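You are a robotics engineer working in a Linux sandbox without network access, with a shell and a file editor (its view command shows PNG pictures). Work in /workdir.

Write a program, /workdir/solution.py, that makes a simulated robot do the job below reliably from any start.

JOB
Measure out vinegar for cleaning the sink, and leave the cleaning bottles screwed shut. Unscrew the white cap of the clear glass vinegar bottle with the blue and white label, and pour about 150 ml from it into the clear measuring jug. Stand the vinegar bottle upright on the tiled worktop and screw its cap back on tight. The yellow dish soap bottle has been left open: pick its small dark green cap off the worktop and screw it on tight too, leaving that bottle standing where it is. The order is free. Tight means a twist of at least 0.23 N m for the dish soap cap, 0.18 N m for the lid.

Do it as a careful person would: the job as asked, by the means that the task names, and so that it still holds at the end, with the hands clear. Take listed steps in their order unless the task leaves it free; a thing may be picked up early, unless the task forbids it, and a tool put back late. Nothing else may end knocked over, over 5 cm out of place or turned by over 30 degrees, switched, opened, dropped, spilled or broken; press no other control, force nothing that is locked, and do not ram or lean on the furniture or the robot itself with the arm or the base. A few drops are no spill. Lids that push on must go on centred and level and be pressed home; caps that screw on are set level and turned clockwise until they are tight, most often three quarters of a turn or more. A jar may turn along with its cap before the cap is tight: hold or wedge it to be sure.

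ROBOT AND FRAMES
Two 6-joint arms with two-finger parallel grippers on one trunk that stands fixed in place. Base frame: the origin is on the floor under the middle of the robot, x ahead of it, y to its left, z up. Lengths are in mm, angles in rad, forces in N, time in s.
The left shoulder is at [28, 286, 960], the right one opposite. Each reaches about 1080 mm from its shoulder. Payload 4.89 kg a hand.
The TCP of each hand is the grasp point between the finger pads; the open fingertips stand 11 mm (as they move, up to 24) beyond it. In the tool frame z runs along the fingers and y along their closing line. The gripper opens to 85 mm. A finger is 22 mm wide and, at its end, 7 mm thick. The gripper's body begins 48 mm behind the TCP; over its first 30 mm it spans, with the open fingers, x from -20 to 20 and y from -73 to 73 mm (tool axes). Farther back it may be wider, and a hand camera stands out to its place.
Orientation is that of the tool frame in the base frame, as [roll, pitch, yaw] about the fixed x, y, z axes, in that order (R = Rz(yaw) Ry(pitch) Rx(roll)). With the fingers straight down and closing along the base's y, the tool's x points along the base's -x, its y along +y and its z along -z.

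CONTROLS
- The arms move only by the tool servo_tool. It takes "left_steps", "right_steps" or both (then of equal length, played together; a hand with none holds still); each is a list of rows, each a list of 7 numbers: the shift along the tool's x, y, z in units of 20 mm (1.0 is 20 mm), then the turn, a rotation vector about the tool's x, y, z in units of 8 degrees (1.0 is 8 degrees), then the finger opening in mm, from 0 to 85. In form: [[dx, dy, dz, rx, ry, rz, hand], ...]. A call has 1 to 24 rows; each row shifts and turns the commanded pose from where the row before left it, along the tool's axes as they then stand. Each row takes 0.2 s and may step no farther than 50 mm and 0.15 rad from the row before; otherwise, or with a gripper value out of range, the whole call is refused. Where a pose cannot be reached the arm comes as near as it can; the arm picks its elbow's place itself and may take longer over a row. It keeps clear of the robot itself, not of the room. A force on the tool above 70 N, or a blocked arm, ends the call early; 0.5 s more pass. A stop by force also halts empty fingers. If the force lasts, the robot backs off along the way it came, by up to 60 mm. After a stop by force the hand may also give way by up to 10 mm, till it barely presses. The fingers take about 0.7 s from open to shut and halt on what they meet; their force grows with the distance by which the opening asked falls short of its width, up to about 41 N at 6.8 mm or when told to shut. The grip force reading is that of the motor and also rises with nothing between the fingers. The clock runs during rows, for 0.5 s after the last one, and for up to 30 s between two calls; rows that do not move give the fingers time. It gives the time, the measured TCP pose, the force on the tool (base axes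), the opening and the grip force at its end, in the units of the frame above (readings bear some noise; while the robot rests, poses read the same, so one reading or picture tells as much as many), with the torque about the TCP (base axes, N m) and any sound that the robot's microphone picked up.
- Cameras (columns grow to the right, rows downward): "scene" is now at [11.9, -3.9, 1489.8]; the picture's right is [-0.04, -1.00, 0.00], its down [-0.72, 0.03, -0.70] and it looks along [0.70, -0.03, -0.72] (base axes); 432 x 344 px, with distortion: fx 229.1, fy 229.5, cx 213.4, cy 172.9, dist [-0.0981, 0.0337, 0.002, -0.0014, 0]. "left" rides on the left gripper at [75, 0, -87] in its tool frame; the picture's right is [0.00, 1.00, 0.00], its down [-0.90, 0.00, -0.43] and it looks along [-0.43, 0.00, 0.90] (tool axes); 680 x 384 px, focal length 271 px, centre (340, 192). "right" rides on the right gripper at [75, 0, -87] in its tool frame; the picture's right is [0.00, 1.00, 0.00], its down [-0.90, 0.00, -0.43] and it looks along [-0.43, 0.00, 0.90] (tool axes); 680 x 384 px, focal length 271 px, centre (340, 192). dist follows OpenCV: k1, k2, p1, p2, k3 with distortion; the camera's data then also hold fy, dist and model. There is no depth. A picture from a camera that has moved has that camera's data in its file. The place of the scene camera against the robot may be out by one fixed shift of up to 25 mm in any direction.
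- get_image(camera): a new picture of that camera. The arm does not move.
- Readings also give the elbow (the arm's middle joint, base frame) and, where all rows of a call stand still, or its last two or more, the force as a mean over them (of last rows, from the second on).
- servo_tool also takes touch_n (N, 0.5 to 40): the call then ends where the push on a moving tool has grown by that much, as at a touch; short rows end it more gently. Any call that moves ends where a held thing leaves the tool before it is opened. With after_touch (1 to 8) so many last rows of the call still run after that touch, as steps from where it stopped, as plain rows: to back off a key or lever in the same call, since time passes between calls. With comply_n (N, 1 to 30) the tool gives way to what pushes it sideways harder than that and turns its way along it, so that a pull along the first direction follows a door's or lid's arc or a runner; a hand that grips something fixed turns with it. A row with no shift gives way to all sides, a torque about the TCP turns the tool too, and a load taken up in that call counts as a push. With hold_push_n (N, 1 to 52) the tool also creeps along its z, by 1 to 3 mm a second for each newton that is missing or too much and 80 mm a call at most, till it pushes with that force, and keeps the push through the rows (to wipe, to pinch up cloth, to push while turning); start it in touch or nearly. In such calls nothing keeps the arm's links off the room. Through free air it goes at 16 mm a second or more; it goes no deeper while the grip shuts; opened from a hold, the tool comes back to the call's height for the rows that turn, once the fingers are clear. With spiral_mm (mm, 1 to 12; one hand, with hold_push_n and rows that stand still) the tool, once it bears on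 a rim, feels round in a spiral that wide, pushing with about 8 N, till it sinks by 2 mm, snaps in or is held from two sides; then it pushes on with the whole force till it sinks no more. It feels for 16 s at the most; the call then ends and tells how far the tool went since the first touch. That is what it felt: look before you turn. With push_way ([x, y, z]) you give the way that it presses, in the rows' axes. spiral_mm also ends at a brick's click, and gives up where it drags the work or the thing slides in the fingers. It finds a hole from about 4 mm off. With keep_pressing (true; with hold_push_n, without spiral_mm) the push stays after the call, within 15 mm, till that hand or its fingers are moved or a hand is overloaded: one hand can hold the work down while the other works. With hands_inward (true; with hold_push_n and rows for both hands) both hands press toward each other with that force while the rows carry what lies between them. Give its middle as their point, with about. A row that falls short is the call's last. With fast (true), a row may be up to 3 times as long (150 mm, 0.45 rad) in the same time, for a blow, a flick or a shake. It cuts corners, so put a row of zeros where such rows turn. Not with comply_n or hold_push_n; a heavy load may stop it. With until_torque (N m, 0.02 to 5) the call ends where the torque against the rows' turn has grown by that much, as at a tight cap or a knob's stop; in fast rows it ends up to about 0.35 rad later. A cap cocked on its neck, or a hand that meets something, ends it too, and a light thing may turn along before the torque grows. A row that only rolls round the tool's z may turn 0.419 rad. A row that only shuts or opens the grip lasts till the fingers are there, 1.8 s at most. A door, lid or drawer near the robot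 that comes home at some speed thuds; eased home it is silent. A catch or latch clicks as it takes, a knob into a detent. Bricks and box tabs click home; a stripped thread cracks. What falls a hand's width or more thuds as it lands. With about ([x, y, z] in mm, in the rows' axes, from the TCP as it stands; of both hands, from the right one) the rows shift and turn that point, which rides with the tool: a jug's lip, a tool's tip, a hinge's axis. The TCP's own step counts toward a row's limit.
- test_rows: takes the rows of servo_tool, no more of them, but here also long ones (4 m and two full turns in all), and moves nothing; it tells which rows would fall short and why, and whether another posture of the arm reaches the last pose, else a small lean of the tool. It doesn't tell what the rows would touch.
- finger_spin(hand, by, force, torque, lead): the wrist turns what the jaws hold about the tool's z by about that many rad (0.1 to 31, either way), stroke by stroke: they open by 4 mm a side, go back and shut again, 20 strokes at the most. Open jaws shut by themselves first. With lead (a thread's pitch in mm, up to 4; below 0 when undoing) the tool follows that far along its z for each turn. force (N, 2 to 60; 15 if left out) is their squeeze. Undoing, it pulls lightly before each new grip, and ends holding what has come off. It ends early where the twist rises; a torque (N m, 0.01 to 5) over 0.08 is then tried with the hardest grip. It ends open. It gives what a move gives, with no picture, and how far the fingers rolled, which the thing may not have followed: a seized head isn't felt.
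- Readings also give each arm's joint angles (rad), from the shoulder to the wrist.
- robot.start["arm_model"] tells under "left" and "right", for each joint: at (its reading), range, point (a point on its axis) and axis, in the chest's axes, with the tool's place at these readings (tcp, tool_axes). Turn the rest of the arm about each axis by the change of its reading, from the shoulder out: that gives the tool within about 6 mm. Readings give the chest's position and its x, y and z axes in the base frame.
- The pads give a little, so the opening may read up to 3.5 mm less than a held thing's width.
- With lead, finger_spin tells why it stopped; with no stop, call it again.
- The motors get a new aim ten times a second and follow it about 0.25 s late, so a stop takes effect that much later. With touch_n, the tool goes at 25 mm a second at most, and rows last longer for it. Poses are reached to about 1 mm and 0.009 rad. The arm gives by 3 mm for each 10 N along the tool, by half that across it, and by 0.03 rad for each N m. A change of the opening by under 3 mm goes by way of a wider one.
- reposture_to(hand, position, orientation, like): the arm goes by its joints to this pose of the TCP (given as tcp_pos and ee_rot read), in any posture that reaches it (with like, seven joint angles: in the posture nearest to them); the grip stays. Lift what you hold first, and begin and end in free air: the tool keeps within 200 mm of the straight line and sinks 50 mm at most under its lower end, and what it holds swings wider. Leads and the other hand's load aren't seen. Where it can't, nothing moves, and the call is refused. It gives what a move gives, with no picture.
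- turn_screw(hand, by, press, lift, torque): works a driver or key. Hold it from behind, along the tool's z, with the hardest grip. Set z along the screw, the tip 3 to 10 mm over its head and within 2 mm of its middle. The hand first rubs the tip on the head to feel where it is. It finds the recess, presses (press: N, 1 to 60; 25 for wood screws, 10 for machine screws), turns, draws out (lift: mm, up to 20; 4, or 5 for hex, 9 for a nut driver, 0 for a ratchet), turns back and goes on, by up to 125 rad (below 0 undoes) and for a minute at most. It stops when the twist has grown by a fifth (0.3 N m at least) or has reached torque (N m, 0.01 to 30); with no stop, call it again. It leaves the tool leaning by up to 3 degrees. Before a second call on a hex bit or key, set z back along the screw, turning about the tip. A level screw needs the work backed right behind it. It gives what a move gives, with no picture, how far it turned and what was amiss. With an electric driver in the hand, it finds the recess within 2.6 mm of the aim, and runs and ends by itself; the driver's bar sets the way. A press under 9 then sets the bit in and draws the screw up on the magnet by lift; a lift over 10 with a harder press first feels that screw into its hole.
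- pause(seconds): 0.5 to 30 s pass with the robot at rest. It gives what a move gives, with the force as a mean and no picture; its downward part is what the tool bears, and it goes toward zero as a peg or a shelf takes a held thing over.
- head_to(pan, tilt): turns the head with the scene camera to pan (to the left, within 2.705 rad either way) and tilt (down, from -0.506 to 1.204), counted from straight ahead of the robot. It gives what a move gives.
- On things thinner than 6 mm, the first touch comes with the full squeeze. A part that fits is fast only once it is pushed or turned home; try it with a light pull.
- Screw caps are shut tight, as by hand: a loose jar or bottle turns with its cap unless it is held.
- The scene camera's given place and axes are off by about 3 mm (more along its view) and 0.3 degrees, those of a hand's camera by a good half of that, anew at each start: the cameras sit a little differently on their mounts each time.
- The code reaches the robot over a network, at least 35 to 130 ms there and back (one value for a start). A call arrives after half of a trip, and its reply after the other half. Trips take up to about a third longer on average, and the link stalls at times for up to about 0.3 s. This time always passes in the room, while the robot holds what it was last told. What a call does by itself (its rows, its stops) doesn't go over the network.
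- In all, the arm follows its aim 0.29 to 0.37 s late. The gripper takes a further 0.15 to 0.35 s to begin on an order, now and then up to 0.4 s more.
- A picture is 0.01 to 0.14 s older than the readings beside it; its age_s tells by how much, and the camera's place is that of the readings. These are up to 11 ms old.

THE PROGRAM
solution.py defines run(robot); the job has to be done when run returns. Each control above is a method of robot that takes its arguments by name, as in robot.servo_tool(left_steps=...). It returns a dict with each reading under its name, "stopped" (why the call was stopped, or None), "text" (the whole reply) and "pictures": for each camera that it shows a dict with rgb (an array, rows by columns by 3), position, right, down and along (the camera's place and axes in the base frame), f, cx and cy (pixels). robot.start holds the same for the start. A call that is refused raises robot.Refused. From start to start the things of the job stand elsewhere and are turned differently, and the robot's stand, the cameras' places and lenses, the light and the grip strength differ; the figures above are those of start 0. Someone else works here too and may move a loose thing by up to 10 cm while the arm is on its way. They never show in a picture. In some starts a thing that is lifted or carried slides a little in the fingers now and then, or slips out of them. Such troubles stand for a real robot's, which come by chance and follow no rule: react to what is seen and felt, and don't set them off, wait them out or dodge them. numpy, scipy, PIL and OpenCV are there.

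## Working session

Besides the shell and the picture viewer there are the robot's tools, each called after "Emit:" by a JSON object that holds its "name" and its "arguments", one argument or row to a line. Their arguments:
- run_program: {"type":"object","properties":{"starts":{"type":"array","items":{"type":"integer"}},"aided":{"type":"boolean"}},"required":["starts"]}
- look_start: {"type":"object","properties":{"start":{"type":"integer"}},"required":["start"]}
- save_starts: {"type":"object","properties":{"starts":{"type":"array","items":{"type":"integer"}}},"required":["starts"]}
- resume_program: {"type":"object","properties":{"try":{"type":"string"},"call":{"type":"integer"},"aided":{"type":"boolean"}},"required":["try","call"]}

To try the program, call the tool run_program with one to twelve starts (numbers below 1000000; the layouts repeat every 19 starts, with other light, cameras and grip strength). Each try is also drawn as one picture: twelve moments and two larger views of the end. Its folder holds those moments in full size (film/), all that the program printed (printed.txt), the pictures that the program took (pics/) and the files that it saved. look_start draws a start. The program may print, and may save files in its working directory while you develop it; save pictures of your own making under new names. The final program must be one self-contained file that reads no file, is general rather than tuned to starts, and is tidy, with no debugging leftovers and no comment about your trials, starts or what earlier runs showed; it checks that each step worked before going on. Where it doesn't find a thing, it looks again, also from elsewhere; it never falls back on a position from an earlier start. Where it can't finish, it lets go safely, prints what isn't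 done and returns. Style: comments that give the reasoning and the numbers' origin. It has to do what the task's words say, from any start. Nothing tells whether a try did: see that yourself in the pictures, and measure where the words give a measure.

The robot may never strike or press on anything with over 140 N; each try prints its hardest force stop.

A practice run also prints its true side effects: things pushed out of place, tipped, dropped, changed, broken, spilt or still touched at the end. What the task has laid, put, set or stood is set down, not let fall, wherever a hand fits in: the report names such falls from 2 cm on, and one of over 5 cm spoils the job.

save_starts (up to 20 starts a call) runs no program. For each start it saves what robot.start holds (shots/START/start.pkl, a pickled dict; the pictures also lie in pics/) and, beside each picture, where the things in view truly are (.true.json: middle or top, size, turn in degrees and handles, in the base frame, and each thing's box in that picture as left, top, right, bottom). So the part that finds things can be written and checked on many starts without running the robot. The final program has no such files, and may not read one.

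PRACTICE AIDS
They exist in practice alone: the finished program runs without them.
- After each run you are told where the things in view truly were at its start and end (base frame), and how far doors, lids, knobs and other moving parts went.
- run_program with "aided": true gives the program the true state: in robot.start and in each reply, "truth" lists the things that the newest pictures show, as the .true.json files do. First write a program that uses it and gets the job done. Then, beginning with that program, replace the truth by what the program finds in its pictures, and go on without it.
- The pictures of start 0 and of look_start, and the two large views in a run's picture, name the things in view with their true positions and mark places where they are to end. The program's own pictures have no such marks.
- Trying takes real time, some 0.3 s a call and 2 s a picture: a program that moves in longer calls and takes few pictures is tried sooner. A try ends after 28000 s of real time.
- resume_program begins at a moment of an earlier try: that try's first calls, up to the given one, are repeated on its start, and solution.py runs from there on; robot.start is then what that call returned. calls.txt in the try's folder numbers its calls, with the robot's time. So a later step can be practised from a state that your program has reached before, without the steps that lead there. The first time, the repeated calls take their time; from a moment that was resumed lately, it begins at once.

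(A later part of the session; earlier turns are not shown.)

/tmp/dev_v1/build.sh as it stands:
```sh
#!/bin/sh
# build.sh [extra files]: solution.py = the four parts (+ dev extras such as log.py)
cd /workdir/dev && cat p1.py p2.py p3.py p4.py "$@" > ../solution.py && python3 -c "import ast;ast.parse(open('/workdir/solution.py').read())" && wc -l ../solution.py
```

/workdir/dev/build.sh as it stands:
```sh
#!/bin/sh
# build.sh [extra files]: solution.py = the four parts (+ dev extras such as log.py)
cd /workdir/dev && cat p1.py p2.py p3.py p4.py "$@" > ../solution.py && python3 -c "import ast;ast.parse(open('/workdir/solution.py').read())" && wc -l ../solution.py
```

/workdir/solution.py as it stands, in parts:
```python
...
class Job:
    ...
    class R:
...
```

```bash
cd /workdir && for d in runs/028_*; do echo "## $d"; grep -E "BROKE|Trouble|Poured|reach|sunk|CRASH|MOVED|search_lid|finger_spin" $d/printed.txt | grep -v "broke the call" | cut -c1-150; done; dev/build.sh; cp solution.py dev/final_v2.py; awk 'length>120{print FILENAME": "FNR}' solution.py; python -m pyflakes solution.py 2>&1 | head; diff dev/final_v1.py solution.py
```

```text
## runs/028_start152
BROKE 29 ('unscrew', 'finger_spin')
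BROKE 50 ('lay_down', 'servo_tool')
   reach 25.5 0.36 [ 1.1 -0.1 25.8]
   sunk 11.3 [-2.8  1.4]
BROKE 137 ('tighten_cap', 'servo_tool')
   >> 172 565.1 finger_spin ['fingers rolled: -5.411', 'strokes: 2', 'stopped: it has come off its thread and is still held']
   reach 16.5 0.41 [-0.2 -0.2 18.3]
   sunk 10.0 [-0.7  0.6]
BROKE 185 ('tighten_cap', 'finger_spin')
   >> 219 696.3 finger_spin ['fingers rolled: -5.428', 'strokes: 3', 'stopped: it has come off its thread and is still held']
   reach 19.5 0.33 [ 0.7  0.5 20. ]
   sunk 10.4 [-0.6  1.6]
   >> 235 752.5 finger_spin ['fingers rolled: 0.227', 'strokes: 2', 'stopped: the twist at the wrist rose to the torque asked for']
   reach 25.5 0.41 [ 1.9  0.5 24.9]
   sunk 9.9 [-1.6  2.7]
   >> 279 862.8 finger_spin ['fingers rolled: 0.14', 'strokes: 2', 'stopped: the twist at the wrist rose to the torque asked for']
Poured 161 ml by weight. All done.
## runs/028_start157
BROKE 29 ('unscrew', 'finger_spin')
BROKE 50 ('lay_down', 'servo_tool')
   reach 25.5 0.61 [-0.  -0.6 24.6]
   sunk 11.8 [-0.1 -0.1]
BROKE 153 ('tighten_cap', 'servo_tool')
   >> 186 578.6 finger_spin ['fingers rolled: -5.411', 'strokes: 2', 'stopped: it has come off its thread and is still held']
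   reach 20.0 0.58 [ 0.2 -0.2 18.8]
   sunk 12.3 [ 0.1 -0.2]
BROKE 198 ('tighten_cap', 'finger_spin')
   >> 230 702.8 finger_spin ['fingers rolled: -5.428', 'strokes: 3', 'stopped: it has come off its thread and is still held']
   reach 23.0 0.55 [ 0.7  0.  22.1]
   sunk 12.6 [ 0.1 -0.2]
   >> 243 747.4 finger_spin ['fingers rolled: 0.017', 'strokes: 2', 'stopped: the twist at the wrist rose to the torque asked for']
   reach 25.0 0.58 [-0.5  0.3 25.5]
   sunk 9.6 [ 0.8 -0.6]
   >> 290 851.8 finger_spin ['fingers rolled: 0.157', 'strokes: 2', 'stopped: the twist at the wrist rose to the torque asked for']
Poured 141 ml by weight. All done.
1485 ../solution.py
python3.13: No module named pyflakes
252a253
>     rounding: float  # by how much its rounded top edge draws the outline's match toward the camera
265c266
<     "white cap", 18.0, 32.0, hull=((16, 18),), sure=0.42, depth=11.0, torque=0.29,
---
>     "white cap", 18.0, 32.0, hull=((16, 18),), sure=0.42, rounding=1.7, depth=11.0, torque=0.29,
270c271
<     "green cap", 16.0, 27.0, hull=((14, 16),), sure=0.48, depth=9.5, torque=0.345,
---
>     "green cap", 16.0, 27.0, hull=((14, 16),), sure=0.48, rounding=0.5, depth=9.5, torque=0.345,
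304c305
<     """A hand camera's picture, ready for matching outlines; balls cover the robot in it."""
---
>     """A picture from a hand at a pose, ready for matching outlines; balls cover the robot in it."""
306,307c307,309
<     def __init__(self, picture, balls, eye_shift):
<         self.eye = np.array(picture["position"], float) + eye_shift
---
>     def __init__(self, picture, pose, mount_error, balls):
>         self.tcp, self.tool_axes = pose
>         self.eye = np.array(picture["position"], float) + self.tool_axes @ mount_error
456c458,467
<         reply = getattr(self.robot, control)(**arguments)
---
>         """Use a control. A refused call may have been broken off half way, so the poses are then
>         read anew; one that moves nothing is simply repeated."""
>         try:
>             reply = getattr(self.robot, control)(**arguments)
>         except self.robot.Refused:
>             if control not in ("pause", "get_image"):
>                 self.call("pause", seconds=0.5)
>                 self.aim = {hand: self.pose(hand) for hand in self.aim}
>                 raise
>             reply = getattr(self.robot, control)(**arguments)
737c748,749
<         """A yaw at which the cap hand can turn a cap over at a place, or None."""
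---
>         """The yaw at which the cap hand has the most room to turn a cap over at a place, or None."""
>         best_gap, best = SAFE_GAP, None
742,744c754,757
<                 if self.gap(CAP_HAND, poses, (cap,), CAP_OPENING, shy=True) > 20:
<                     return yaw
<         return None
---
>                 gap = min(self.gap(CAP_HAND, poses, (cap,), CAP_OPENING, shy=True), 20.0)
>                 if gap > best_gap:
>                     best_gap, best = gap, yaw
>         return best
853c866
<         return View(picture, np.vstack(balls), pose[1] @ self.mount_error[hand])
---
>         return View(picture, pose, self.mount_error[hand], np.vstack(balls))
861,862c874,877
<             low, high = np.maximum(low, last - 125), np.minimum(high, last + 125)
<         feet = lattice(low, high, 4.0)
---
>             feet = lattice(np.maximum(low, last - 125), np.minimum(high, last + 125), 4.0)
>         else:                # seen at under 20 degrees, the clutter's edges run together and match anything
>             feet = lattice(low, high, 4.0)
>             feet = feet[np.any([np.linalg.norm(feet - v.eye, axis=1) < 3 * (v.eye[2] - TOP) for v in views], axis=0)]
865a881,882
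>         if len(feet) == 0:
>             return False
903,907c920,928
<     def cap_reach(self, cap, view):
<         """How far the held cap's lower edge lies beyond the TCP; it may have slid along the fingers."""
<         point, axes = self.hands.pose(CAP_HAND)
<         reaches = np.arange(-2.0, 38.0, 0.5)
<         merits = match([view], cap.gripped, point + np.outer(reaches, axes[:, 2]))
---
>     @staticmethod
>     def cap_reach(cap, views):
>         """How far the held cap's lower edge lies beyond the TCP; it may have slid along the fingers.
> 
>         The cap is the same in all the views, while the edges of what lies behind it differ.
>         """
>         lengths = np.arange(-2.0, 38.0, 0.5)
>         merits = merit(view.round_thing(cap.gripped, view.tcp + np.outer(lengths, view.tool_axes[:, 2]))
>                        for view in views)
910c931
<         return reaches[merits.argmax()]
---
>         return lengths[merits.argmax()]
932a954
>         self.first_views = [self.eyes.view(hand, picture=robot.start["pictures"][hand]) for hand in OTHER]
991d1012
<         at_start = [eyes.view(hand, picture=self.robot.start["pictures"][hand]) for hand in OTHER]
995,999c1016,1021
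<         self.move(BOTTLE_HAND, (np.array([340.0, -250.0, 1320.0]), down_axes(0.0)))
<         worktop = find_worktop(at_start + views) or find_worktop(views + [eyes.view(BOTTLE_HAND)])
<         if worktop is None:
<             raise Trouble("the worktop's edges are not to be seen")
<         room.front, room.left_end = worktop
---
>         if room.front is None:
>             self.move(BOTTLE_HAND, (np.array([340.0, -250.0, 1320.0]), down_axes(0.0)))
>             worktop = find_worktop(self.first_views + views) or find_worktop(views + [eyes.view(BOTTLE_HAND)])
>             if worktop is None:
>                 raise Trouble("the worktop's edges are not to be seen")
>             room.front, room.left_end = worktop
1041c1063
<         """Find the held bottle's top exactly. Gives (whether it is open, the last view).
---
>         """Find the held bottle's top exactly. Gives (whether it is open, the views).
1054c1076,1077
<         views[-1].eye += error
---
>         views[0].eye -= error
>         views[1].eye += error
1056c1079
<         return is_open, views[-1]
---
>         return is_open, views
1295c1318,1319
<                     self.grip_cap(cap, (above(room.places[cap], skimming_height(axes)), axes))
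---
>                     middle = room.places[cap] - (0.0 if upside_down else cap.rounding) * axes[:2, 0]
>                     self.grip_cap(cap, (above(middle, skimming_height(axes)), axes))
1341c1365
<         is_open, view = self.look_at_top(WOUND_UP)
---
>         is_open, views = self.look_at_top(WOUND_UP)
1345c1369,1370
<         on_rim = rolled_down(above(self.room.places[bottle], bottle.height + self.eyes.cap_reach(cap, view)), WOUND_UP)
---
>         height = bottle.height + self.eyes.cap_reach(cap, views)
>         on_rim = rolled_down(above(self.room.places[bottle], height), WOUND_UP)
1396,1401c1421,1426
<         if self.cap is not bottle.cap:
<             self.lay_down()
<             if bottle.cap not in self.room.places:      # after trouble, it may sit askew on the neck
<                 self.hold(bottle)
<                 self.unscrew()
<         if self.cap is not bottle.cap:
---
>         # After trouble, the cap may sit askew in the fingers or on the neck, so it is taken afresh.
>         self.lay_down()
>         if bottle.cap not in self.room.places:
>             self.hold(bottle)
>             self.unscrew()
>         if self.cap is None:
1413a1439,1440
>         on_neck = (self.bottle in self.room.places
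>                    and np.linalg.norm(point - above(self.room.places[self.bottle], self.bottle.height)) < 30)
1422c1449
<         if cap is not self.cap:
---
>         if cap is not self.cap and not on_neck:
1444c1471
<         if self.attempt(self.survey, 1):
---
>         if self.attempt(self.survey, 2):
```

Emit:
{"name": "run_program", "arguments": {
  "starts": [162,163,164,165,166,167,168,169,170,171,172,173]
}}

```text
start 162: the program ran to its end; ended at 639 s after 174 calls; force stops 0; side effects: none; picture: runs/029_start162/film.png
truly, at the start (base frame, mm): vinegar bottle middle [590.0, 83.0, 1019.0], turned 8.0 degrees; measuring jug middle [547.0, -364.0, 975.0], turned 78.0 degrees; tiled worktop top [820.0, -30.0, 903.0], turned -90.0 degrees; dish soap bottle middle [725.0, 143.0, 996.0], turned -78.0 degrees; lid middle [590.0, 83.0, 1130.0], turned 8.0 degrees
truly, at the end (base frame, mm): vinegar bottle middle [529.0, 38.0, 1019.0], turned 7.0 degrees; measuring jug middle [547.0, -364.0, 975.0], turned 78.0 degrees; tiled worktop top [820.0, -30.0, 903.0], turned -90.0 degrees; dish soap bottle middle [725.0, 143.0, 996.0], turned -78.0 degrees; kettle lid middle [846.0, 544.0, 1118.0], turned to -0.0 degrees (shut 0.0, open 82.0); lid middle [529.0, 38.0, 1130.0], turned 40.0 degrees; kettle switch middle [772.0, 462.0, 941.0], turned to 0.0 degrees (shut 0.0, open 14.0); dish soap cap middle [725.0, 143.0, 1084.0], turned 157.0 degrees; kettle middle [855.0, 517.0, 1017.0], turned -70.0 degrees; kettle base middle [844.0, 547.0, 914.0], turned -70.0 degrees
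truly, parts that move: kettle lid turns from 0 (shut) to 82 (open) degrees: -0 at the start, -0 to -0 on the way, -0 at the end; kettle switch turns from 0 (shut) to 14 (open) degrees: 0 at the start, 0 to 0 on the way, 0 at the end; food waste caddy lid turns from 0 (shut) to 108 (open) degrees: -0 at the start, -0 to -0 on the way, -0 at the end
Poured 158 ml by weight. All done.

start 163: the program ran to its end; ended at 575 s after 163 calls; force stops 0; side effects: none; picture: runs/029_start163/film.png
truly, at the start (base frame, mm): vinegar bottle middle [595.0, 166.0, 1019.0], turned 131.0 degrees; measuring jug middle [566.0, -224.0, 975.0], turned 60.0 degrees; tiled worktop top [870.0, 20.0, 903.0], turned -90.0 degrees; dish soap bottle middle [728.0, 330.0, 996.0], turned -33.0 degrees; lid middle [595.0, 166.0, 1130.0], turned 131.0 degrees; dish soap cap middle [580.0, 250.0, 911.0], turned -90.0 degrees
truly, at the end (base frame, mm): vinegar bottle middle [702.0, 80.0, 1019.0], turned 130.0 degrees; measuring jug middle [566.0, -224.0, 975.0], turned 60.0 degrees; tiled worktop top [870.0, 20.0, 903.0], turned -90.0 degrees; dish soap bottle middle [731.0, 325.0, 996.0], turned -36.0 degrees; dish soap cap middle [731.0, 325.0, 1084.0], turned 165.0 degrees; kettle lid middle [896.0, 594.0, 1118.0], turned to -0.0 degrees (shut 0.0, open 82.0); kettle middle [905.0, 567.0, 1017.0], turned -70.0 degrees; kettle base middle [894.0, 597.0, 914.0], turned -70.0 degrees; lid middle [702.0, 80.0, 1131.0], turned 167.0 degrees
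truly, parts that move: kettle lid turns from 0 (shut) to 82 (open) degrees: -0 at the start, -0 to -0 on the way, -0 at the end; kettle switch turns from 0 (shut) to 14 (open) degrees: 0 at the start, 0 to 0 on the way, 0 at the end; food waste caddy lid turns from 0 (shut) to 108 (open) degrees: -0 at the start, -0 to -0 on the way, -0 at the end
Poured 145 ml by weight. All done.

start 164: the program ran to its end; ended at 834 s after 268 calls; force stops 0; side effects: none; picture: runs/029_start164/film.png
truly, at the start (base frame, mm): vinegar bottle middle [623.0, -3.0, 1019.0], turned 164.0 degrees; measuring jug middle [591.0, -424.0, 975.0], turned -168.0 degrees; tiled worktop top [870.0, -80.0, 903.0], turned -90.0 degrees; dish soap bottle middle [765.0, 270.0, 996.0], turned -93.0 degrees; lid middle [623.0, -3.0, 1130.0], turned 164.0 degrees
truly, at the end (base frame, mm): vinegar bottle middle [593.0, -58.0, 1019.0], turned 164.0 degrees; measuring jug middle [591.0, -424.0, 975.0], turned -168.0 degrees; tiled worktop top [870.0, -80.0, 903.0], turned -90.0 degrees; dish soap bottle middle [766.0, 267.0, 996.0], turned -93.0 degrees; dish soap cap middle [766.0, 267.0, 1084.0], turned 169.0 degrees; lid middle [593.0, -58.0, 1131.0], turned -64.0 degrees; kettle lid middle [896.0, 494.0, 1118.0], turned to -0.0 degrees (shut 0.0, open 82.0); kettle switch middle [822.0, 412.0, 941.0], turned to 0.0 degrees (shut 0.0, open 14.0); kettle middle [905.0, 467.0, 1017.0], turned -70.0 degrees; kettle base middle [894.0, 497.0, 914.0], turned -70.0 degrees
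truly, parts that move: kettle switch turns from 0 (shut) to 14 (open) degrees: 0 at the start, 0 to 0 on the way, 0 at the end; kettle lid turns from 0 (shut) to 82 (open) degrees: -0 at the start, -0 to -0 on the way, -0 at the end; food waste caddy lid turns from 0 (shut) to 108 (open) degrees: -0 at the start, -0 to -0 on the way, -0 at the end
Trouble: the thread of the white cap has not taken
Trouble: the thread of the white cap has not taken
Poured 146 ml by weight. All done.

start 165: the program ran to its end; ended at 576 s after 164 calls; force stops 0; side effects: none; picture: runs/029_start165/film.png
truly, at the start (base frame, mm): vinegar bottle middle [655.0, -17.0, 1019.0], turned -113.0 degrees; measuring jug middle [545.0, -449.0, 975.0], turned -178.0 degrees; tiled worktop top [820.0, -30.0, 903.0], turned -90.0 degrees; dish soap bottle middle [763.0, 228.0, 996.0], turned 169.0 degrees; lid middle [655.0, -17.0, 1130.0], turned -113.0 degrees; dish soap cap middle [530.0, 200.0, 911.0], turned -90.0 degrees
truly, at the end (base frame, mm): vinegar bottle middle [644.0, -24.0, 1019.0], turned -113.0 degrees; measuring jug middle [545.0, -449.0, 975.0], turned -178.0 degrees; tiled worktop top [820.0, -30.0, 903.0], turned -90.0 degrees; dish soap bottle middle [763.0, 228.0, 996.0], turned 169.0 degrees; kettle lid middle [846.0, 544.0, 1118.0], turned to -0.0 degrees (shut 0.0, open 82.0); dish soap cap middle [763.0, 228.0, 1084.0], turned 163.0 degrees; kettle switch middle [772.0, 462.0, 941.0], turned to 0.0 degrees (shut 0.0, open 14.0); lid middle [644.0, -24.0, 1131.0], turned -72.0 degrees; kettle middle [855.0, 517.0, 1017.0], turned -70.0 degrees; kettle base middle [844.0, 547.0, 914.0], turned -70.0 degrees
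truly, parts that move: food waste caddy lid turns from 0 (shut) to 108 (open) degrees: -0 at the start, -0 to -0 on the way, -0 at the end; kettle switch turns from 0 (shut) to 14 (open) degrees: 0 at the start, 0 to 0 on the way, 0 at the end; top drawer slides from 0 (shut) to 640 (open) mm: 0 at the start, 0 to 0 on the way, 0 at the end; kettle lid turns from 0 (shut) to 82 (open) degrees: -0 at the start, -0 to -0 on the way, -0 at the end
Poured 143 ml by weight. All done.

start 166: the program ran to its end; ended at 497 s after 154 calls; force stops 0; side effects: none; picture: runs/029_start166/film.png
truly, at the start (base frame, mm): vinegar bottle middle [524.0, -10.0, 1019.0], turned -97.0 degrees; measuring jug middle [547.0, -460.0, 975.0], turned -165.0 degrees; tiled worktop top [770.0, -30.0, 903.0], turned -90.0 degrees; dish soap bottle middle [690.0, 146.0, 996.0], turned -46.0 degrees; lid middle [524.0, -10.0, 1130.0], turned -97.0 degrees; dish soap cap middle [480.0, 200.0, 911.0], turned -90.0 degrees
truly, at the end (base frame, mm): vinegar bottle middle [485.0, -25.0, 1019.0], turned -98.0 degrees; measuring jug middle [547.0, -460.0, 975.0], turned -165.0 degrees; tiled worktop top [770.0, -30.0, 903.0], turned -90.0 degrees; dish soap bottle middle [690.0, 146.0, 996.0], turned -46.0 degrees; lid middle [485.0, -25.0, 1131.0], turned -59.0 degrees; kettle lid middle [796.0, 544.0, 1118.0], turned to -0.0 degrees (shut 0.0, open 82.0); kettle switch middle [722.0, 462.0, 941.0], turned to 0.0 degrees (shut 0.0, open 14.0); dish soap cap middle [690.0, 146.0, 1084.0], turned 156.0 degrees; kettle middle [805.0, 517.0, 1017.0], turned -70.0 degrees; kettle base middle [794.0, 547.0, 914.0], turned -70.0 degrees
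truly, parts that move: kettle switch turns from 0 (shut) to 14 (open) degrees: 0 at the start, 0 to 0 on the way, 0 at the end; kettle lid turns from 0 (shut) to 82 (open) degrees: -0 at the start, -0 to -0 on the way, -0 at the end; food waste caddy lid turns from 0 (shut) to 108 (open) degrees: -0 at the start, -0 to -0 on the way, -0 at the end; top drawer slides from 0 (shut) to 640 (open) mm: 0 at the start, 0 to 0 on the way, 0 at the end
Poured 146 ml by weight. All done.

start 167: the program ran to its end; ended at 656 s after 188 calls; force stops 0; side effects: none; picture: runs/029_start167/film.png
truly, at the start (base frame, mm): vinegar bottle middle [558.0, 75.0, 1019.0], turned 168.0 degrees; measuring jug middle [508.0, -184.0, 975.0], turned -172.0 degrees; tiled worktop top [770.0, -30.0, 903.0], turned -90.0 degrees; dish soap bottle middle [663.0, 163.0, 996.0], turned 110.0 degrees; lid middle [558.0, 75.0, 1130.0], turned 168.0 degrees; dish soap cap middle [480.0, 200.0, 911.0], turned -90.0 degrees
truly, at the end (base frame, mm): vinegar bottle middle [591.0, 324.0, 1019.0], turned 165.0 degrees; measuring jug middle [508.0, -184.0, 975.0], turned -172.0 degrees; tiled worktop top [770.0, -30.0, 903.0], turned -90.0 degrees; dish soap bottle middle [663.0, 163.0, 996.0], turned 109.0 degrees; lid middle [591.0, 324.0, 1131.0], turned -126.0 degrees; kettle lid middle [796.0, 544.0, 1118.0], turned to -0.0 degrees (shut 0.0, open 82.0); dish soap cap middle [663.0, 163.0, 1084.0], turned 155.0 degrees; kettle switch middle [722.0, 462.0, 941.0], turned to 0.0 degrees (shut 0.0, open 14.0); kettle middle [805.0, 517.0, 1017.0], turned -70.0 degrees; kettle base middle [794.0, 547.0, 914.0], turned -70.0 degrees
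truly, parts that move: kettle lid turns from 0 (shut) to 82 (open) degrees: -0 at the start, -0 to -0 on the way, -0 at the end; kettle switch turns from 0 (shut) to 14 (open) degrees: 0 at the start, 0 to 0 on the way, 0 at the end; left low cupboard door turns from 0 (shut) to 108 (open) degrees: 0 at the start, 0 to 0 on the way, 0 at the end; food waste caddy lid turns from 0 (shut) to 108 (open) degrees: -0 at the start, -0 to -0 on the way, -0 at the end
Poured 155 ml by weight. All done.

start 168: the program ran to its end; ended at 639 s after 161 calls; force stops 0; side effects: none; picture: runs/029_start168/film.png
truly, at the start (base frame, mm): vinegar bottle middle [566.0, 63.0, 1019.0], turned 41.0 degrees; measuring jug middle [581.0, -78.0, 975.0], turned -13.0 degrees; tiled worktop top [820.0, 20.0, 903.0], turned -90.0 degrees; dish soap bottle middle [680.0, 346.0, 996.0], turned -13.0 degrees; lid middle [566.0, 63.0, 1130.0], turned 41.0 degrees; dish soap cap middle [530.0, 250.0, 911.0], turned -90.0 degrees
truly, at the end (base frame, mm): vinegar bottle middle [643.0, 115.0, 1019.0], turned 45.0 degrees; measuring jug middle [581.0, -78.0, 975.0], turned -13.0 degrees; tiled worktop top [820.0, 20.0, 903.0], turned -90.0 degrees; dish soap bottle middle [681.0, 343.0, 996.0], turned -13.0 degrees; dish soap cap middle [681.0, 343.0, 1084.0], turned 168.0 degrees; kettle lid middle [846.0, 594.0, 1118.0], turned to -0.0 degrees (shut 0.0, open 82.0); kettle switch middle [772.0, 512.0, 941.0], turned to 0.0 degrees (shut 0.0, open 14.0); kettle middle [855.0, 567.0, 1017.0], turned -70.0 degrees; lid middle [643.0, 115.0, 1131.0], turned 90.0 degrees; kettle base middle [844.0, 597.0, 914.0], turned -70.0 degrees
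truly, parts that move: kettle lid turns from 0 (shut) to 82 (open) degrees: -0 at the start, -0 to -0 on the way, -0 at the end; kettle switch turns from 0 (shut) to 14 (open) degrees: 0 at the start, 0 to 0 on the way, 0 at the end; food waste caddy lid turns from 0 (shut) to 108 (open) degrees: -0 at the start, -0 to -0 on the way, -0 at the end
Poured 152 ml by weight. All done.

start 169: the program ran to its end; ended at 595 s after 162 calls; force stops 0; side effects: none; picture: runs/029_start169/film.png
truly, at the start (base frame, mm): vinegar bottle middle [596.0, 52.0, 1019.0], turned -77.0 degrees; measuring jug middle [535.0, -188.0, 975.0], turned 142.0 degrees; tiled worktop top [770.0, -30.0, 903.0], turned -90.0 degrees; dish soap bottle middle [622.0, 214.0, 996.0], turned 171.0 degrees; lid middle [596.0, 52.0, 1130.0], turned -77.0 degrees; dish soap cap middle [480.0, 200.0, 911.0], turned -90.0 degrees; kettle lid middle [796.0, 544.0, 1118.0], turned to -0.0 degrees (shut 0.0, open 82.0); kettle switch middle [722.0, 462.0, 941.0], turned to 0.0 degrees (shut 0.0, open 14.0)
truly, at the end (base frame, mm): vinegar bottle middle [595.0, 50.0, 1019.0], turned -59.0 degrees; measuring jug middle [535.0, -188.0, 975.0], turned 142.0 degrees; tiled worktop top [770.0, -30.0, 903.0], turned -90.0 degrees; dish soap bottle middle [622.0, 216.0, 996.0], turned 172.0 degrees; dish soap cap middle [622.0, 216.0, 1084.0], turned 163.0 degrees; kettle lid middle [796.0, 544.0, 1118.0], turned to -0.0 degrees (shut 0.0, open 82.0); kettle switch middle [722.0, 462.0, 941.0], turned to 0.0 degrees (shut 0.0, open 14.0); kettle middle [805.0, 517.0, 1017.0], turned -70.0 degrees; lid middle [595.0, 50.0, 1131.0], turned -36.0 degrees; kettle base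 middle [794.0, 547.0, 914.0], turned -70.0 degrees
truly, parts that move: kettle lid turns from 0 (shut) to 82 (open) degrees: -0 at the start, -0 to -0 on the way, -0 at the end; kettle switch turns from 0 (shut) to 14 (open) degrees: 0 at the start, 0 to 0 on the way, 0 at the end; food waste caddy lid turns from 0 (shut) to 108 (open) degrees: -0 at the start, -0 to -0 on the way, -0 at the end
Poured 151 ml by weight. All done.

start 170: the program ran to its end; ended at 545 s after 155 calls; force stops 0; side effects: none; picture: runs/029_start170/film.png
truly, at the start (base frame, mm): vinegar bottle middle [633.0, 171.0, 1019.0], turned -3.0 degrees; measuring jug middle [540.0, -132.0, 975.0], turned 25.0 degrees; tiled worktop top [820.0, 20.0, 903.0], turned -90.0 degrees; dish soap bottle middle [755.0, 200.0, 996.0], turned 148.0 degrees; lid middle [633.0, 171.0, 1130.0], turned -3.0 degrees; dish soap cap middle [530.0, 250.0, 911.0], turned -90.0 degrees
truly, at the end (base frame, mm): vinegar bottle middle [644.0, 323.0, 1019.0], turned 37.0 degrees; measuring jug middle [540.0, -132.0, 975.0], turned 25.0 degrees; tiled worktop top [820.0, 20.0, 903.0], turned -90.0 degrees; dish soap bottle middle [755.0, 200.0, 996.0], turned 147.0 degrees; lid middle [644.0, 323.0, 1131.0], turned 49.0 degrees; kettle lid middle [846.0, 594.0, 1118.0], turned to -0.0 degrees (shut 0.0, open 82.0); kettle switch middle [772.0, 512.0, 941.0], turned to 0.0 degrees (shut 0.0, open 14.0); dish soap cap middle [755.0, 200.0, 1084.0], turned 162.0 degrees; kettle middle [855.0, 567.0, 1017.0], turned -70.0 degrees; kettle base middle [844.0, 597.0, 914.0], turned -70.0 degrees
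truly, parts that move: kettle lid turns from 0 (shut) to 82 (open) degrees: -0 at the start, -0 to -0 on the way, -0 at the end; kettle switch turns from 0 (shut) to 14 (open) degrees: 0 at the start, 0 to 0 on the way, 0 at the end; food waste caddy lid turns from 0 (shut) to 108 (open) degrees: -0 at the start, -0 to -0 on the way, -0 at the end; left low cupboard door turns from 0 (shut) to 108 (open) degrees: 0 at the start, 0 to 0 on the way, 0 at the end
Poured 152 ml by weight. All done.

start 171: the program ran to its end; ended at 516 s after 156 calls; force stops 0; side effects: none; picture: runs/029_start171/film.png
truly, at the start (base frame, mm): vinegar bottle middle [594.0, -32.0, 1019.0], turned -110.0 degrees; measuring jug middle [591.0, -341.0, 975.0], turned -105.0 degrees; tiled worktop top [820.0, -30.0, 903.0], turned -90.0 degrees; dish soap bottle middle [751.0, 108.0, 996.0], turned 129.0 degrees; lid middle [594.0, -32.0, 1130.0], turned -110.0 degrees; dish soap cap middle [530.0, 200.0, 911.0], turned -90.0 degrees
truly, at the end (base frame, mm): vinegar bottle middle [536.0, 45.0, 1019.0], turned -107.0 degrees; measuring jug middle [591.0, -341.0, 975.0], turned -105.0 degrees; tiled worktop top [820.0, -30.0, 903.0], turned -90.0 degrees; dish soap bottle middle [749.0, 107.0, 996.0], turned 132.0 degrees; kettle lid middle [846.0, 544.0, 1118.0], turned to -0.0 degrees (shut 0.0, open 82.0); kettle switch middle [772.0, 462.0, 941.0], turned to 0.0 degrees (shut 0.0, open 14.0); lid middle [536.0, 45.0, 1131.0], turned -63.0 degrees; kettle middle [855.0, 517.0, 1017.0], turned -70.0 degrees; dish soap cap middle [749.0, 107.0, 1084.0], turned 153.0 degrees; kettle base middle [844.0, 547.0, 914.0], turned -70.0 degrees
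truly, parts that move: kettle switch turns from 0 (shut) to 14 (open) degrees: 0 at the start, 0 to 0 on the way, 0 at the end; kettle lid turns from 0 (shut) to 82 (open) degrees: -0 at the start, -0 to -0 on the way, -0 at the end; food waste caddy lid turns from 0 (shut) to 108 (open) degrees: -0 at the start, -0 to -0 on the way, -0 at the end
Poured 146 ml by weight. All done.

start 172: the program ran to its end; ended at 570 s after 163 calls; force stops 0; side effects: none; picture: runs/029_start172/film.png
truly, at the start (base frame, mm): vinegar bottle middle [610.0, 113.0, 1019.0], turned 57.0 degrees; measuring jug middle [560.0, -277.0, 975.0], turned -135.0 degrees; tiled worktop top [820.0, 20.0, 903.0], turned -90.0 degrees; dish soap bottle middle [761.0, 279.0, 996.0], turned -14.0 degrees; lid middle [610.0, 113.0, 1130.0], turned 57.0 degrees; dish soap cap middle [530.0, 250.0, 911.0], turned -90.0 degrees
truly, at the end (base frame, mm): vinegar bottle middle [541.0, 82.0, 1019.0], turned 57.0 degrees; measuring jug middle [560.0, -277.0, 975.0], turned -135.0 degrees; tiled worktop top [820.0, 20.0, 903.0], turned -90.0 degrees; dish soap bottle middle [762.0, 279.0, 996.0], turned -14.0 degrees; kettle lid middle [846.0, 594.0, 1118.0], turned to -0.0 degrees (shut 0.0, open 82.0); dish soap cap middle [762.0, 279.0, 1084.0], turned 163.0 degrees; kettle switch middle [772.0, 512.0, 941.0], turned to 0.0 degrees (shut 0.0, open 14.0); kettle middle [855.0, 567.0, 1017.0], turned -70.0 degrees; lid middle [541.0, 82.0, 1131.0], turned 92.0 degrees; kettle base middle [844.0, 597.0, 914.0], turned -70.0 degrees
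truly, parts that move: kettle lid turns from 0 (shut) to 82 (open) degrees: -0 at the start, -0 to -0 on the way, -0 at the end; kettle switch turns from 0 (shut) to 14 (open) degrees: 0 at the start, 0 to 0 on the way, 0 at the end; food waste caddy lid turns from 0 (shut) to 108 (open) degrees: -0 at the start, -0 to -0 on the way, -0 at the end
Poured 153 ml by weight. All done.

start 173: the program ran to its end; ended at 688 s after 199 calls; force stops 0; side effects: none; picture: runs/029_start173/film.png
truly, at the start (base frame, mm): vinegar bottle middle [634.0, 34.0, 1019.0], turned 138.0 degrees; measuring jug middle [580.0, -200.0, 975.0], turned -157.0 degrees; tiled worktop top [870.0, -30.0, 903.0], turned -90.0 degrees; dish soap bottle middle [660.0, 335.0, 996.0], turned 101.0 degrees; lid middle [634.0, 34.0, 1130.0], turned 138.0 degrees; dish soap cap middle [580.0, 200.0, 911.0], turned -90.0 degrees
truly, at the end (base frame, mm): vinegar bottle middle [634.0, 34.0, 1019.0], turned 153.0 degrees; measuring jug middle [580.0, -200.0, 975.0], turned -157.0 degrees; tiled worktop top [870.0, -30.0, 903.0], turned -90.0 degrees; dish soap bottle middle [660.0, 335.0, 996.0], turned 102.0 degrees; dish soap cap middle [660.0, 335.0, 1084.0], turned 173.0 degrees; kettle lid middle [896.0, 544.0, 1118.0], turned to -0.0 degrees (shut 0.0, open 82.0); kettle switch middle [822.0, 462.0, 941.0], turned to 0.0 degrees (shut 0.0, open 14.0); lid middle [634.0, 34.0, 1131.0], turned 170.0 degrees; kettle middle [905.0, 517.0, 1017.0], turned -70.0 degrees; kettle base middle [894.0, 547.0, 914.0], turned -70.0 degrees
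truly, parts that move: kettle lid turns from 0 (shut) to 82 (open) degrees: -0 at the start, -0 to -0 on the way, -0 at the end; kettle switch turns from 0 (shut) to 14 (open) degrees: 0 at the start, 0 to 0 on the way, 0 at the end; food waste caddy lid turns from 0 (shut) to 108 (open) degrees: -0 at the start, -0 to -0 on the way, -0 at the end
Trouble: the vinegar bottle has slipped from the hand
Poured 149 ml by weight. All done.
```

```bash
cd /workdir; sed -n 76,215p runs/029_start164/calls.txt | sed 's/ s servo_tool//' | tr '\n' ';' ; echo; ls runs/029_start164/pics | grep png | tr '\n' ' '; echo; sed -n 36,70p runs/029_start173/calls.txt | sed 's/ s servo_tool//' | tr '\n' ';'
```

```text
76 383.4;77 384.3;78 386.3;79 387.2;80 390.0;81 390.1 s get_image;82 394.1;83 394.2 s get_image;84 397.3;85 398.6;86 399.9;87 401.2;88 402.5;89 404.0;90 404.9;91 406.6;92 412.1;93 413.0;94 413.1 s get_image;95 418.6;96 420.9;97 421.0 s get_image;98 422.8;99 424.1;100 425.4;101 426.7;102 429.4;103 433.9;104 438.4;105 441.5;106 444.6;107 446.3;108 447.8;109 448.7;110 451.4;111 453.7;112 456.8;113 456.8 s get_image;114 463.5;115 466.8;116 470.0;117 471.3;118 472.2;119 474.1;120 477.8;121 477.8 s get_image;122 481.8;123 481.9 s get_image;124 485.0;125 486.3;126 487.8;127 488.7;128 490.4;129 493.6;130 493.6 s get_image;131 494.1 s get_image;132 497.4;133 497.4 s get_image;134 503.6;135 505.7;136 506.6;137 507.9;138 508.8;139 511.0;140 511.9;141 516.4;142 516.4 s get_image;143 522.1;144 524.4;145 524.4 s get_image;146 526.2;147 527.5;148 530.1;149 532.4;150 534.7;151 539.3;152 543.9;153 547.0;154 550.1;155 551.8;156 553.1;157 554.0;158 556.7;159 559.0;160 562.1;161 562.1 s get_image;162 568.8;163 571.7;164 574.8;165 576.1;166 577.0;167 578.9;168 582.6;169 582.6 s get_image;170 586.7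;171 586.8 s get_image;172 589.8;173 591.1;174 592.4;175 593.7;176 594.6;177 596.3;178 599.6;179 599.6 s get_image;180 600.2 s get_image;181 603.4;182 603.4 s get_image;183 609.7;184 611.8;185 612.7;186 614.2;187 615.1;188 617.1;189 618.0;190 622.5;191 622.5 s get_image;192 628.2;193 630.5;194 630.5 s get_image;195 632.3;196 633.6;197 635.0;198 636.3;199 637.6;200 640.2;201 644.7;202 649.2;203 650.8;204 652.1;205 689.9 s finger_spin;206 691.1;207 692.0;208 694.3;209 694.4 s get_image;210 699.2;211 701.0;212 701.9;213 704.5;214 706.9;215 710.0;
000_left.png 000_right.png 000_scene.png 002_left.png 008_right.png 009_left.png 012_right.png 013_left.png 015_right.png 027_left.png 031_left.png 052_left.png 062_left.png 066_left.png 104_left.png 107_left.png 118_left.png 122_left.png 139_right.png 148_left.png 150_left.png 158_right.png 159_left.png 161_right.png 170_left.png 174_left.png 191_right.png 200_left.png 202_left.png 210_right.png 211_left.png 213_right.png 223_left.png 226_left.png 243_left.png 250_right.png 252_left.png 254_left.png 262_right.png 263_left.png 265_right.png 274_left.png 278_left.png 294_left.png 302_right.png 
36 103.3;37 104.2;38 106.1;39 111.7;40 112.8;41 112.9 s get_image;42 118.9;43 119.8;44 121.8;45 152.3 s pause;46 153.2;47 154.1;48 155.7 s pause;49 157.2;50 158.1;51 160.8;52 163.2;53 166.7;54 166.7 s get_image;55 170.7;56 170.8 s get_image;57 171.2 s get_image;58 174.4;59 174.5 s get_image;60 180.6;61 183.0;62 183.9;63 185.2;64 186.2;65 188.4;66 189.3;67 193.6;68 193.6 s get_image;69 199.2;70 201.5;
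```

View /workdir/runs/029_start173/film.png

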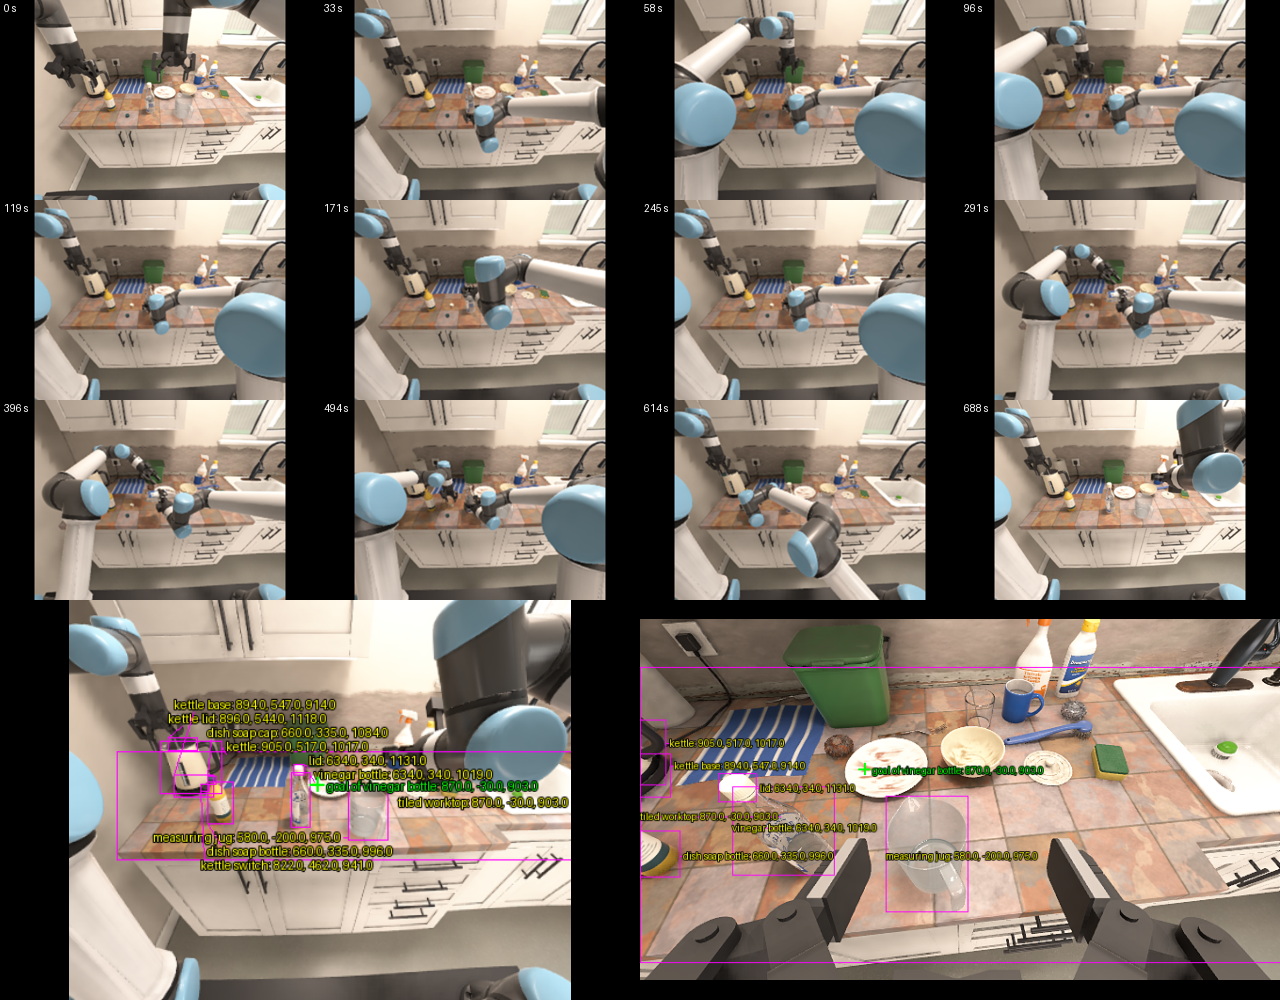

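```bash
cd /workdir && cat > dev/probe_seat.py <<'E'
import numpy as np
from scipy.spatial.transform import Rotation
def show(robot):
    r=robot.get_image(camera='left')
    r2=robot.pause(seconds=1)
    p=np.array(r2['left_tcp_pos']); R=Rotation.from_euler('xyz',r2['left_ee_rot']).as_matrix()
    T={t['name']:t for t in r['truth']}; l,b=T['lid'],T['vinegar bottle']
    print(p, r2['left_ee_rot'], r2['left_mean force'],r2['left_moment'],'lid',l['centre'],l['tilt'],l['yaw'],(R.T@(np.array(l['centre'])-p)).round(1),'bot',b['centre'],b['tilt'],b['yaw'],b['foot_top_z'])
    return r2
def run(robot):
    r=show(robot); print(r['right_tcp_pos'],r['right_ee_rot'],r['right_mean force'],r['right_moment'],r['left_gripper_force'])
    for k in range(5):
        r=robot.servo_tool(left_steps=[[0,0,0,0,0,1.0,0]]*7,hold_push_n=4,until_torque=0.15); print(r['stopped']); show(robot)
        if r['stopped']: break
E
cp dev/probe_seat.py solution.py
```

```text
(no output)
```

Emit:
{"name": "resume_program", "arguments": {
  "try": "029_start164",
  "call": 102,
  "aided": true
}}

```text
start 164: the program ran to its end; ended at 450 s after 17 calls; force stops 0; side effects: vinegar is still touched; vinegar/cap is still touched; picture: runs/030_start164/film.png
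truly, at the start (base frame, mm): vinegar bottle middle [623.0, -3.0, 1019.0], turned 164.0 degrees; measuring jug middle [591.0, -424.0, 975.0], turned -168.0 degrees; tiled worktop top [870.0, -80.0, 903.0], turned -90.0 degrees; dish soap bottle middle [765.0, 270.0, 996.0], turned -93.0 degrees; lid middle [623.0, -3.0, 1130.0], turned 164.0 degrees
truly, at the end (base frame, mm): vinegar bottle middle [593.0, -60.0, 1020.0], turned 163.0 degrees; measuring jug middle [591.0, -424.0, 975.0], turned -168.0 degrees; dish soap bottle middle [765.0, 270.0, 996.0], turned -93.0 degrees; lid middle [597.0, -63.0, 1145.0], turned -177.0 degrees; dish soap cap middle [580.0, 150.0, 911.0], turned -90.0 degrees; side plate middle [860.0, -140.0, 913.0], turned -90.0 degrees; worn rusty scourer middle [945.0, -10.0, 920.0], turned -50.0 degrees; cereal bowl middle [850.0, -350.0, 937.0], turned -90.0 degrees; fork middle [995.0, -200.0, 914.0], turned -88.0 degrees
truly, parts that move: kettle switch turns from 0 (shut) to 14 (open) degrees: 0 at the start, 0 to 0 on the way, 0 at the end; kettle lid turns from 0 (shut) to 82 (open) degrees: -0 at the start, -0 to -0 on the way, -0 at the end
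[ 595.4  -63.3 1161.6] [-3.14, -0.002, -0.993] [0.01, 0.15, -0.01] [0.01, -0.01, -0.03] lid [596.0, -65.0, 1145.0] 0 103.0 [ 1.7  0.5 16.6] bot [593.0, -60.0, 1019.0] 0 163.0 [903.0, 1136.0]
[593.3, -60.1, 986.1] [3.097, -1.374, 0.537] [-0.05, -0.32, -0.08] [0.06, 0.03, 0.03] 32.6
None
[ 594.9  -63.8 1161.6] [-3.14, 0.004, -1.965] [0.15, -0.8, 3.69] [-0.03, 0.03, 0.02] lid [594.0, -66.0, 1145.0] 0 47.0 [ 2.4  0.  16.6] bot [593.0, -60.0, 1020.0] 0 163.0 [903.0, 1136.0]
None
[ 594.9  -64.4 1161.7] [-3.14, 0.004, -2.944] [-0.09, -0.94, 3.89] [0.05, 0.05, -0.03] lid [593.0, -65.0, 1145.0] 0 -9.0 [ 2.  -0.2 16.7] bot [593.0, -60.0, 1020.0] 0 163.0 [903.0, 1136.0]
None
[ 595.   -64.  1161.4] [-3.14, 0.0, 2.36] [-1.55, -0.56, 5.94] [0.04, 0.08, 0.0] lid [594.0, -63.0, 1145.0] 0 -65.0 [ 1.4  0.  16.4] bot [593.0, -60.0, 1020.0] 0 163.0 [903.0, 1136.0]
None
[ 595.3  -64.  1161.3] [-3.14, -0.002, 1.386] [-0.96, -0.6, 4.2] [0.04, 0.09, 0.01] lid [595.0, -62.0, 1145.0] 0 -121.0 [ 1.9 -0.6 16.3] bot [593.0, -60.0, 1020.0] 0 163.0 [903.0, 1136.0]
None
[ 595.4  -64.1 1161.3] [-3.14, 0.001, 0.407] [-1.33, -0.14, 4.65] [0.03, 0.02, 0.01] lid [597.0, -63.0, 1145.0] 0 -177.0 [ 1.9 -0.4 16.3] bot [593.0, -60.0, 1020.0] 0 163.0 [903.0, 1136.0]
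```

Emit:
{"name": "resume_program", "arguments": {
  "try": "029_start164",
  "call": 150,
  "aided": true
}}

```text
start 164: the program ran to its end; ended at 555 s after 17 calls; force stops 0; side effects: vinegar is still touched; vinegar/cap is still touched; picture: runs/031_start164/film.png
truly, at the start (base frame, mm): vinegar bottle middle [623.0, -3.0, 1019.0], turned 164.0 degrees; measuring jug middle [591.0, -424.0, 975.0], turned -168.0 degrees; tiled worktop top [870.0, -80.0, 903.0], turned -90.0 degrees; dish soap bottle middle [765.0, 270.0, 996.0], turned -93.0 degrees; lid middle [623.0, -3.0, 1130.0], turned 164.0 degrees
truly, at the end (base frame, mm): vinegar bottle middle [594.0, -61.0, 1020.0], turned 162.0 degrees; measuring jug middle [591.0, -424.0, 975.0], turned -168.0 degrees; dish soap bottle middle [765.0, 270.0, 996.0], turned -93.0 degrees; lid middle [595.0, -62.0, 1133.0], turned 178.0 degrees; dish soap cap middle [580.0, 150.0, 911.0], turned -90.0 degrees; side plate middle [860.0, -140.0, 913.0], turned -90.0 degrees; worn rusty scourer middle [945.0, -10.0, 920.0], turned -50.0 degrees; cereal bowl middle [850.0, -350.0, 937.0], turned -90.0 degrees; fork middle [995.0, -200.0, 914.0], turned -88.0 degrees
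truly, parts that move: kettle switch turns from 0 (shut) to 14 (open) degrees: 0 at the start, 0 to 0 on the way, 0 at the end; food waste caddy lid turns from 0 (shut) to 108 (open) degrees: -0 at the start, -0 to -0 on the way, -0 at the end
[ 593.8  -62.4 1158.5] [-3.138, 0.0, -0.991] [0.37, -0.19, 7.72] [0.03, 0.1, -0.01] lid [595.0, -64.0, 1145.0] 0 98.0 [ 2.  -0.1 13.5] bot [593.0, -61.0, 1019.0] 0 162.0 [903.0, 1136.0]
[592.2, -61.7, 984.9] [-3.131, -1.368, 0.489] [0.07, -0.12, -0.08] [0.02, 0.01, -0.04] 32.9
None
[ 593.4  -62.6 1158.6] [-3.138, -0.003, -1.964] [-0.29, -1.11, 3.81] [0.0, 0.01, 0.02] lid [593.0, -64.0, 1145.0] 0 42.0 [ 1.4 -0.1 13.6] bot [593.0, -61.0, 1020.0] 0 162.0 [903.0, 1136.0]
None
[ 593.5  -62.9 1158.5] [-3.141, 0.002, -2.946] [-1.25, 0.0, 3.93] [0.09, 0.03, -0.02] lid [592.0, -63.0, 1145.0] 0 -14.0 [ 1.5  0.2 13.5] bot [594.0, -61.0, 1020.0] 0 162.0 [903.0, 1136.0]
None
[ 593.3  -62.1 1156.4] [3.138, 0.005, 2.36] [-0.12, 0.06, -0.27] [-0.01, 0.0, -0.01] lid [592.0, -61.0, 1143.0] 0 -70.0 [ 1.8 -0.2 13.4] bot [593.0, -61.0, 1019.0] 0 162.0 [903.0, 1136.0]
None
[ 593.9  -62.5 1147. ] [3.141, 0.0, 1.381] [-1.9, 0.51, 3.92] [0.07, 0.06, 0.02] lid [594.0, -61.0, 1133.0] 0 -126.0 [ 1.5 -0.2 14. ] bot [593.0, -61.0, 1020.0] 0 162.0 [903.0, 1136.0]
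None
[ 593.7  -62.2 1146.5] [-3.138, 0.001, 0.408] [-2.69, 1.07, 3.98] [0.02, 0.03, 0.03] lid [595.0, -62.0, 1133.0] 0 178.0 [ 1.3  0.4 13.5] bot [594.0, -61.0, 1020.0] 0 162.0 [903.0, 1136.0]
```

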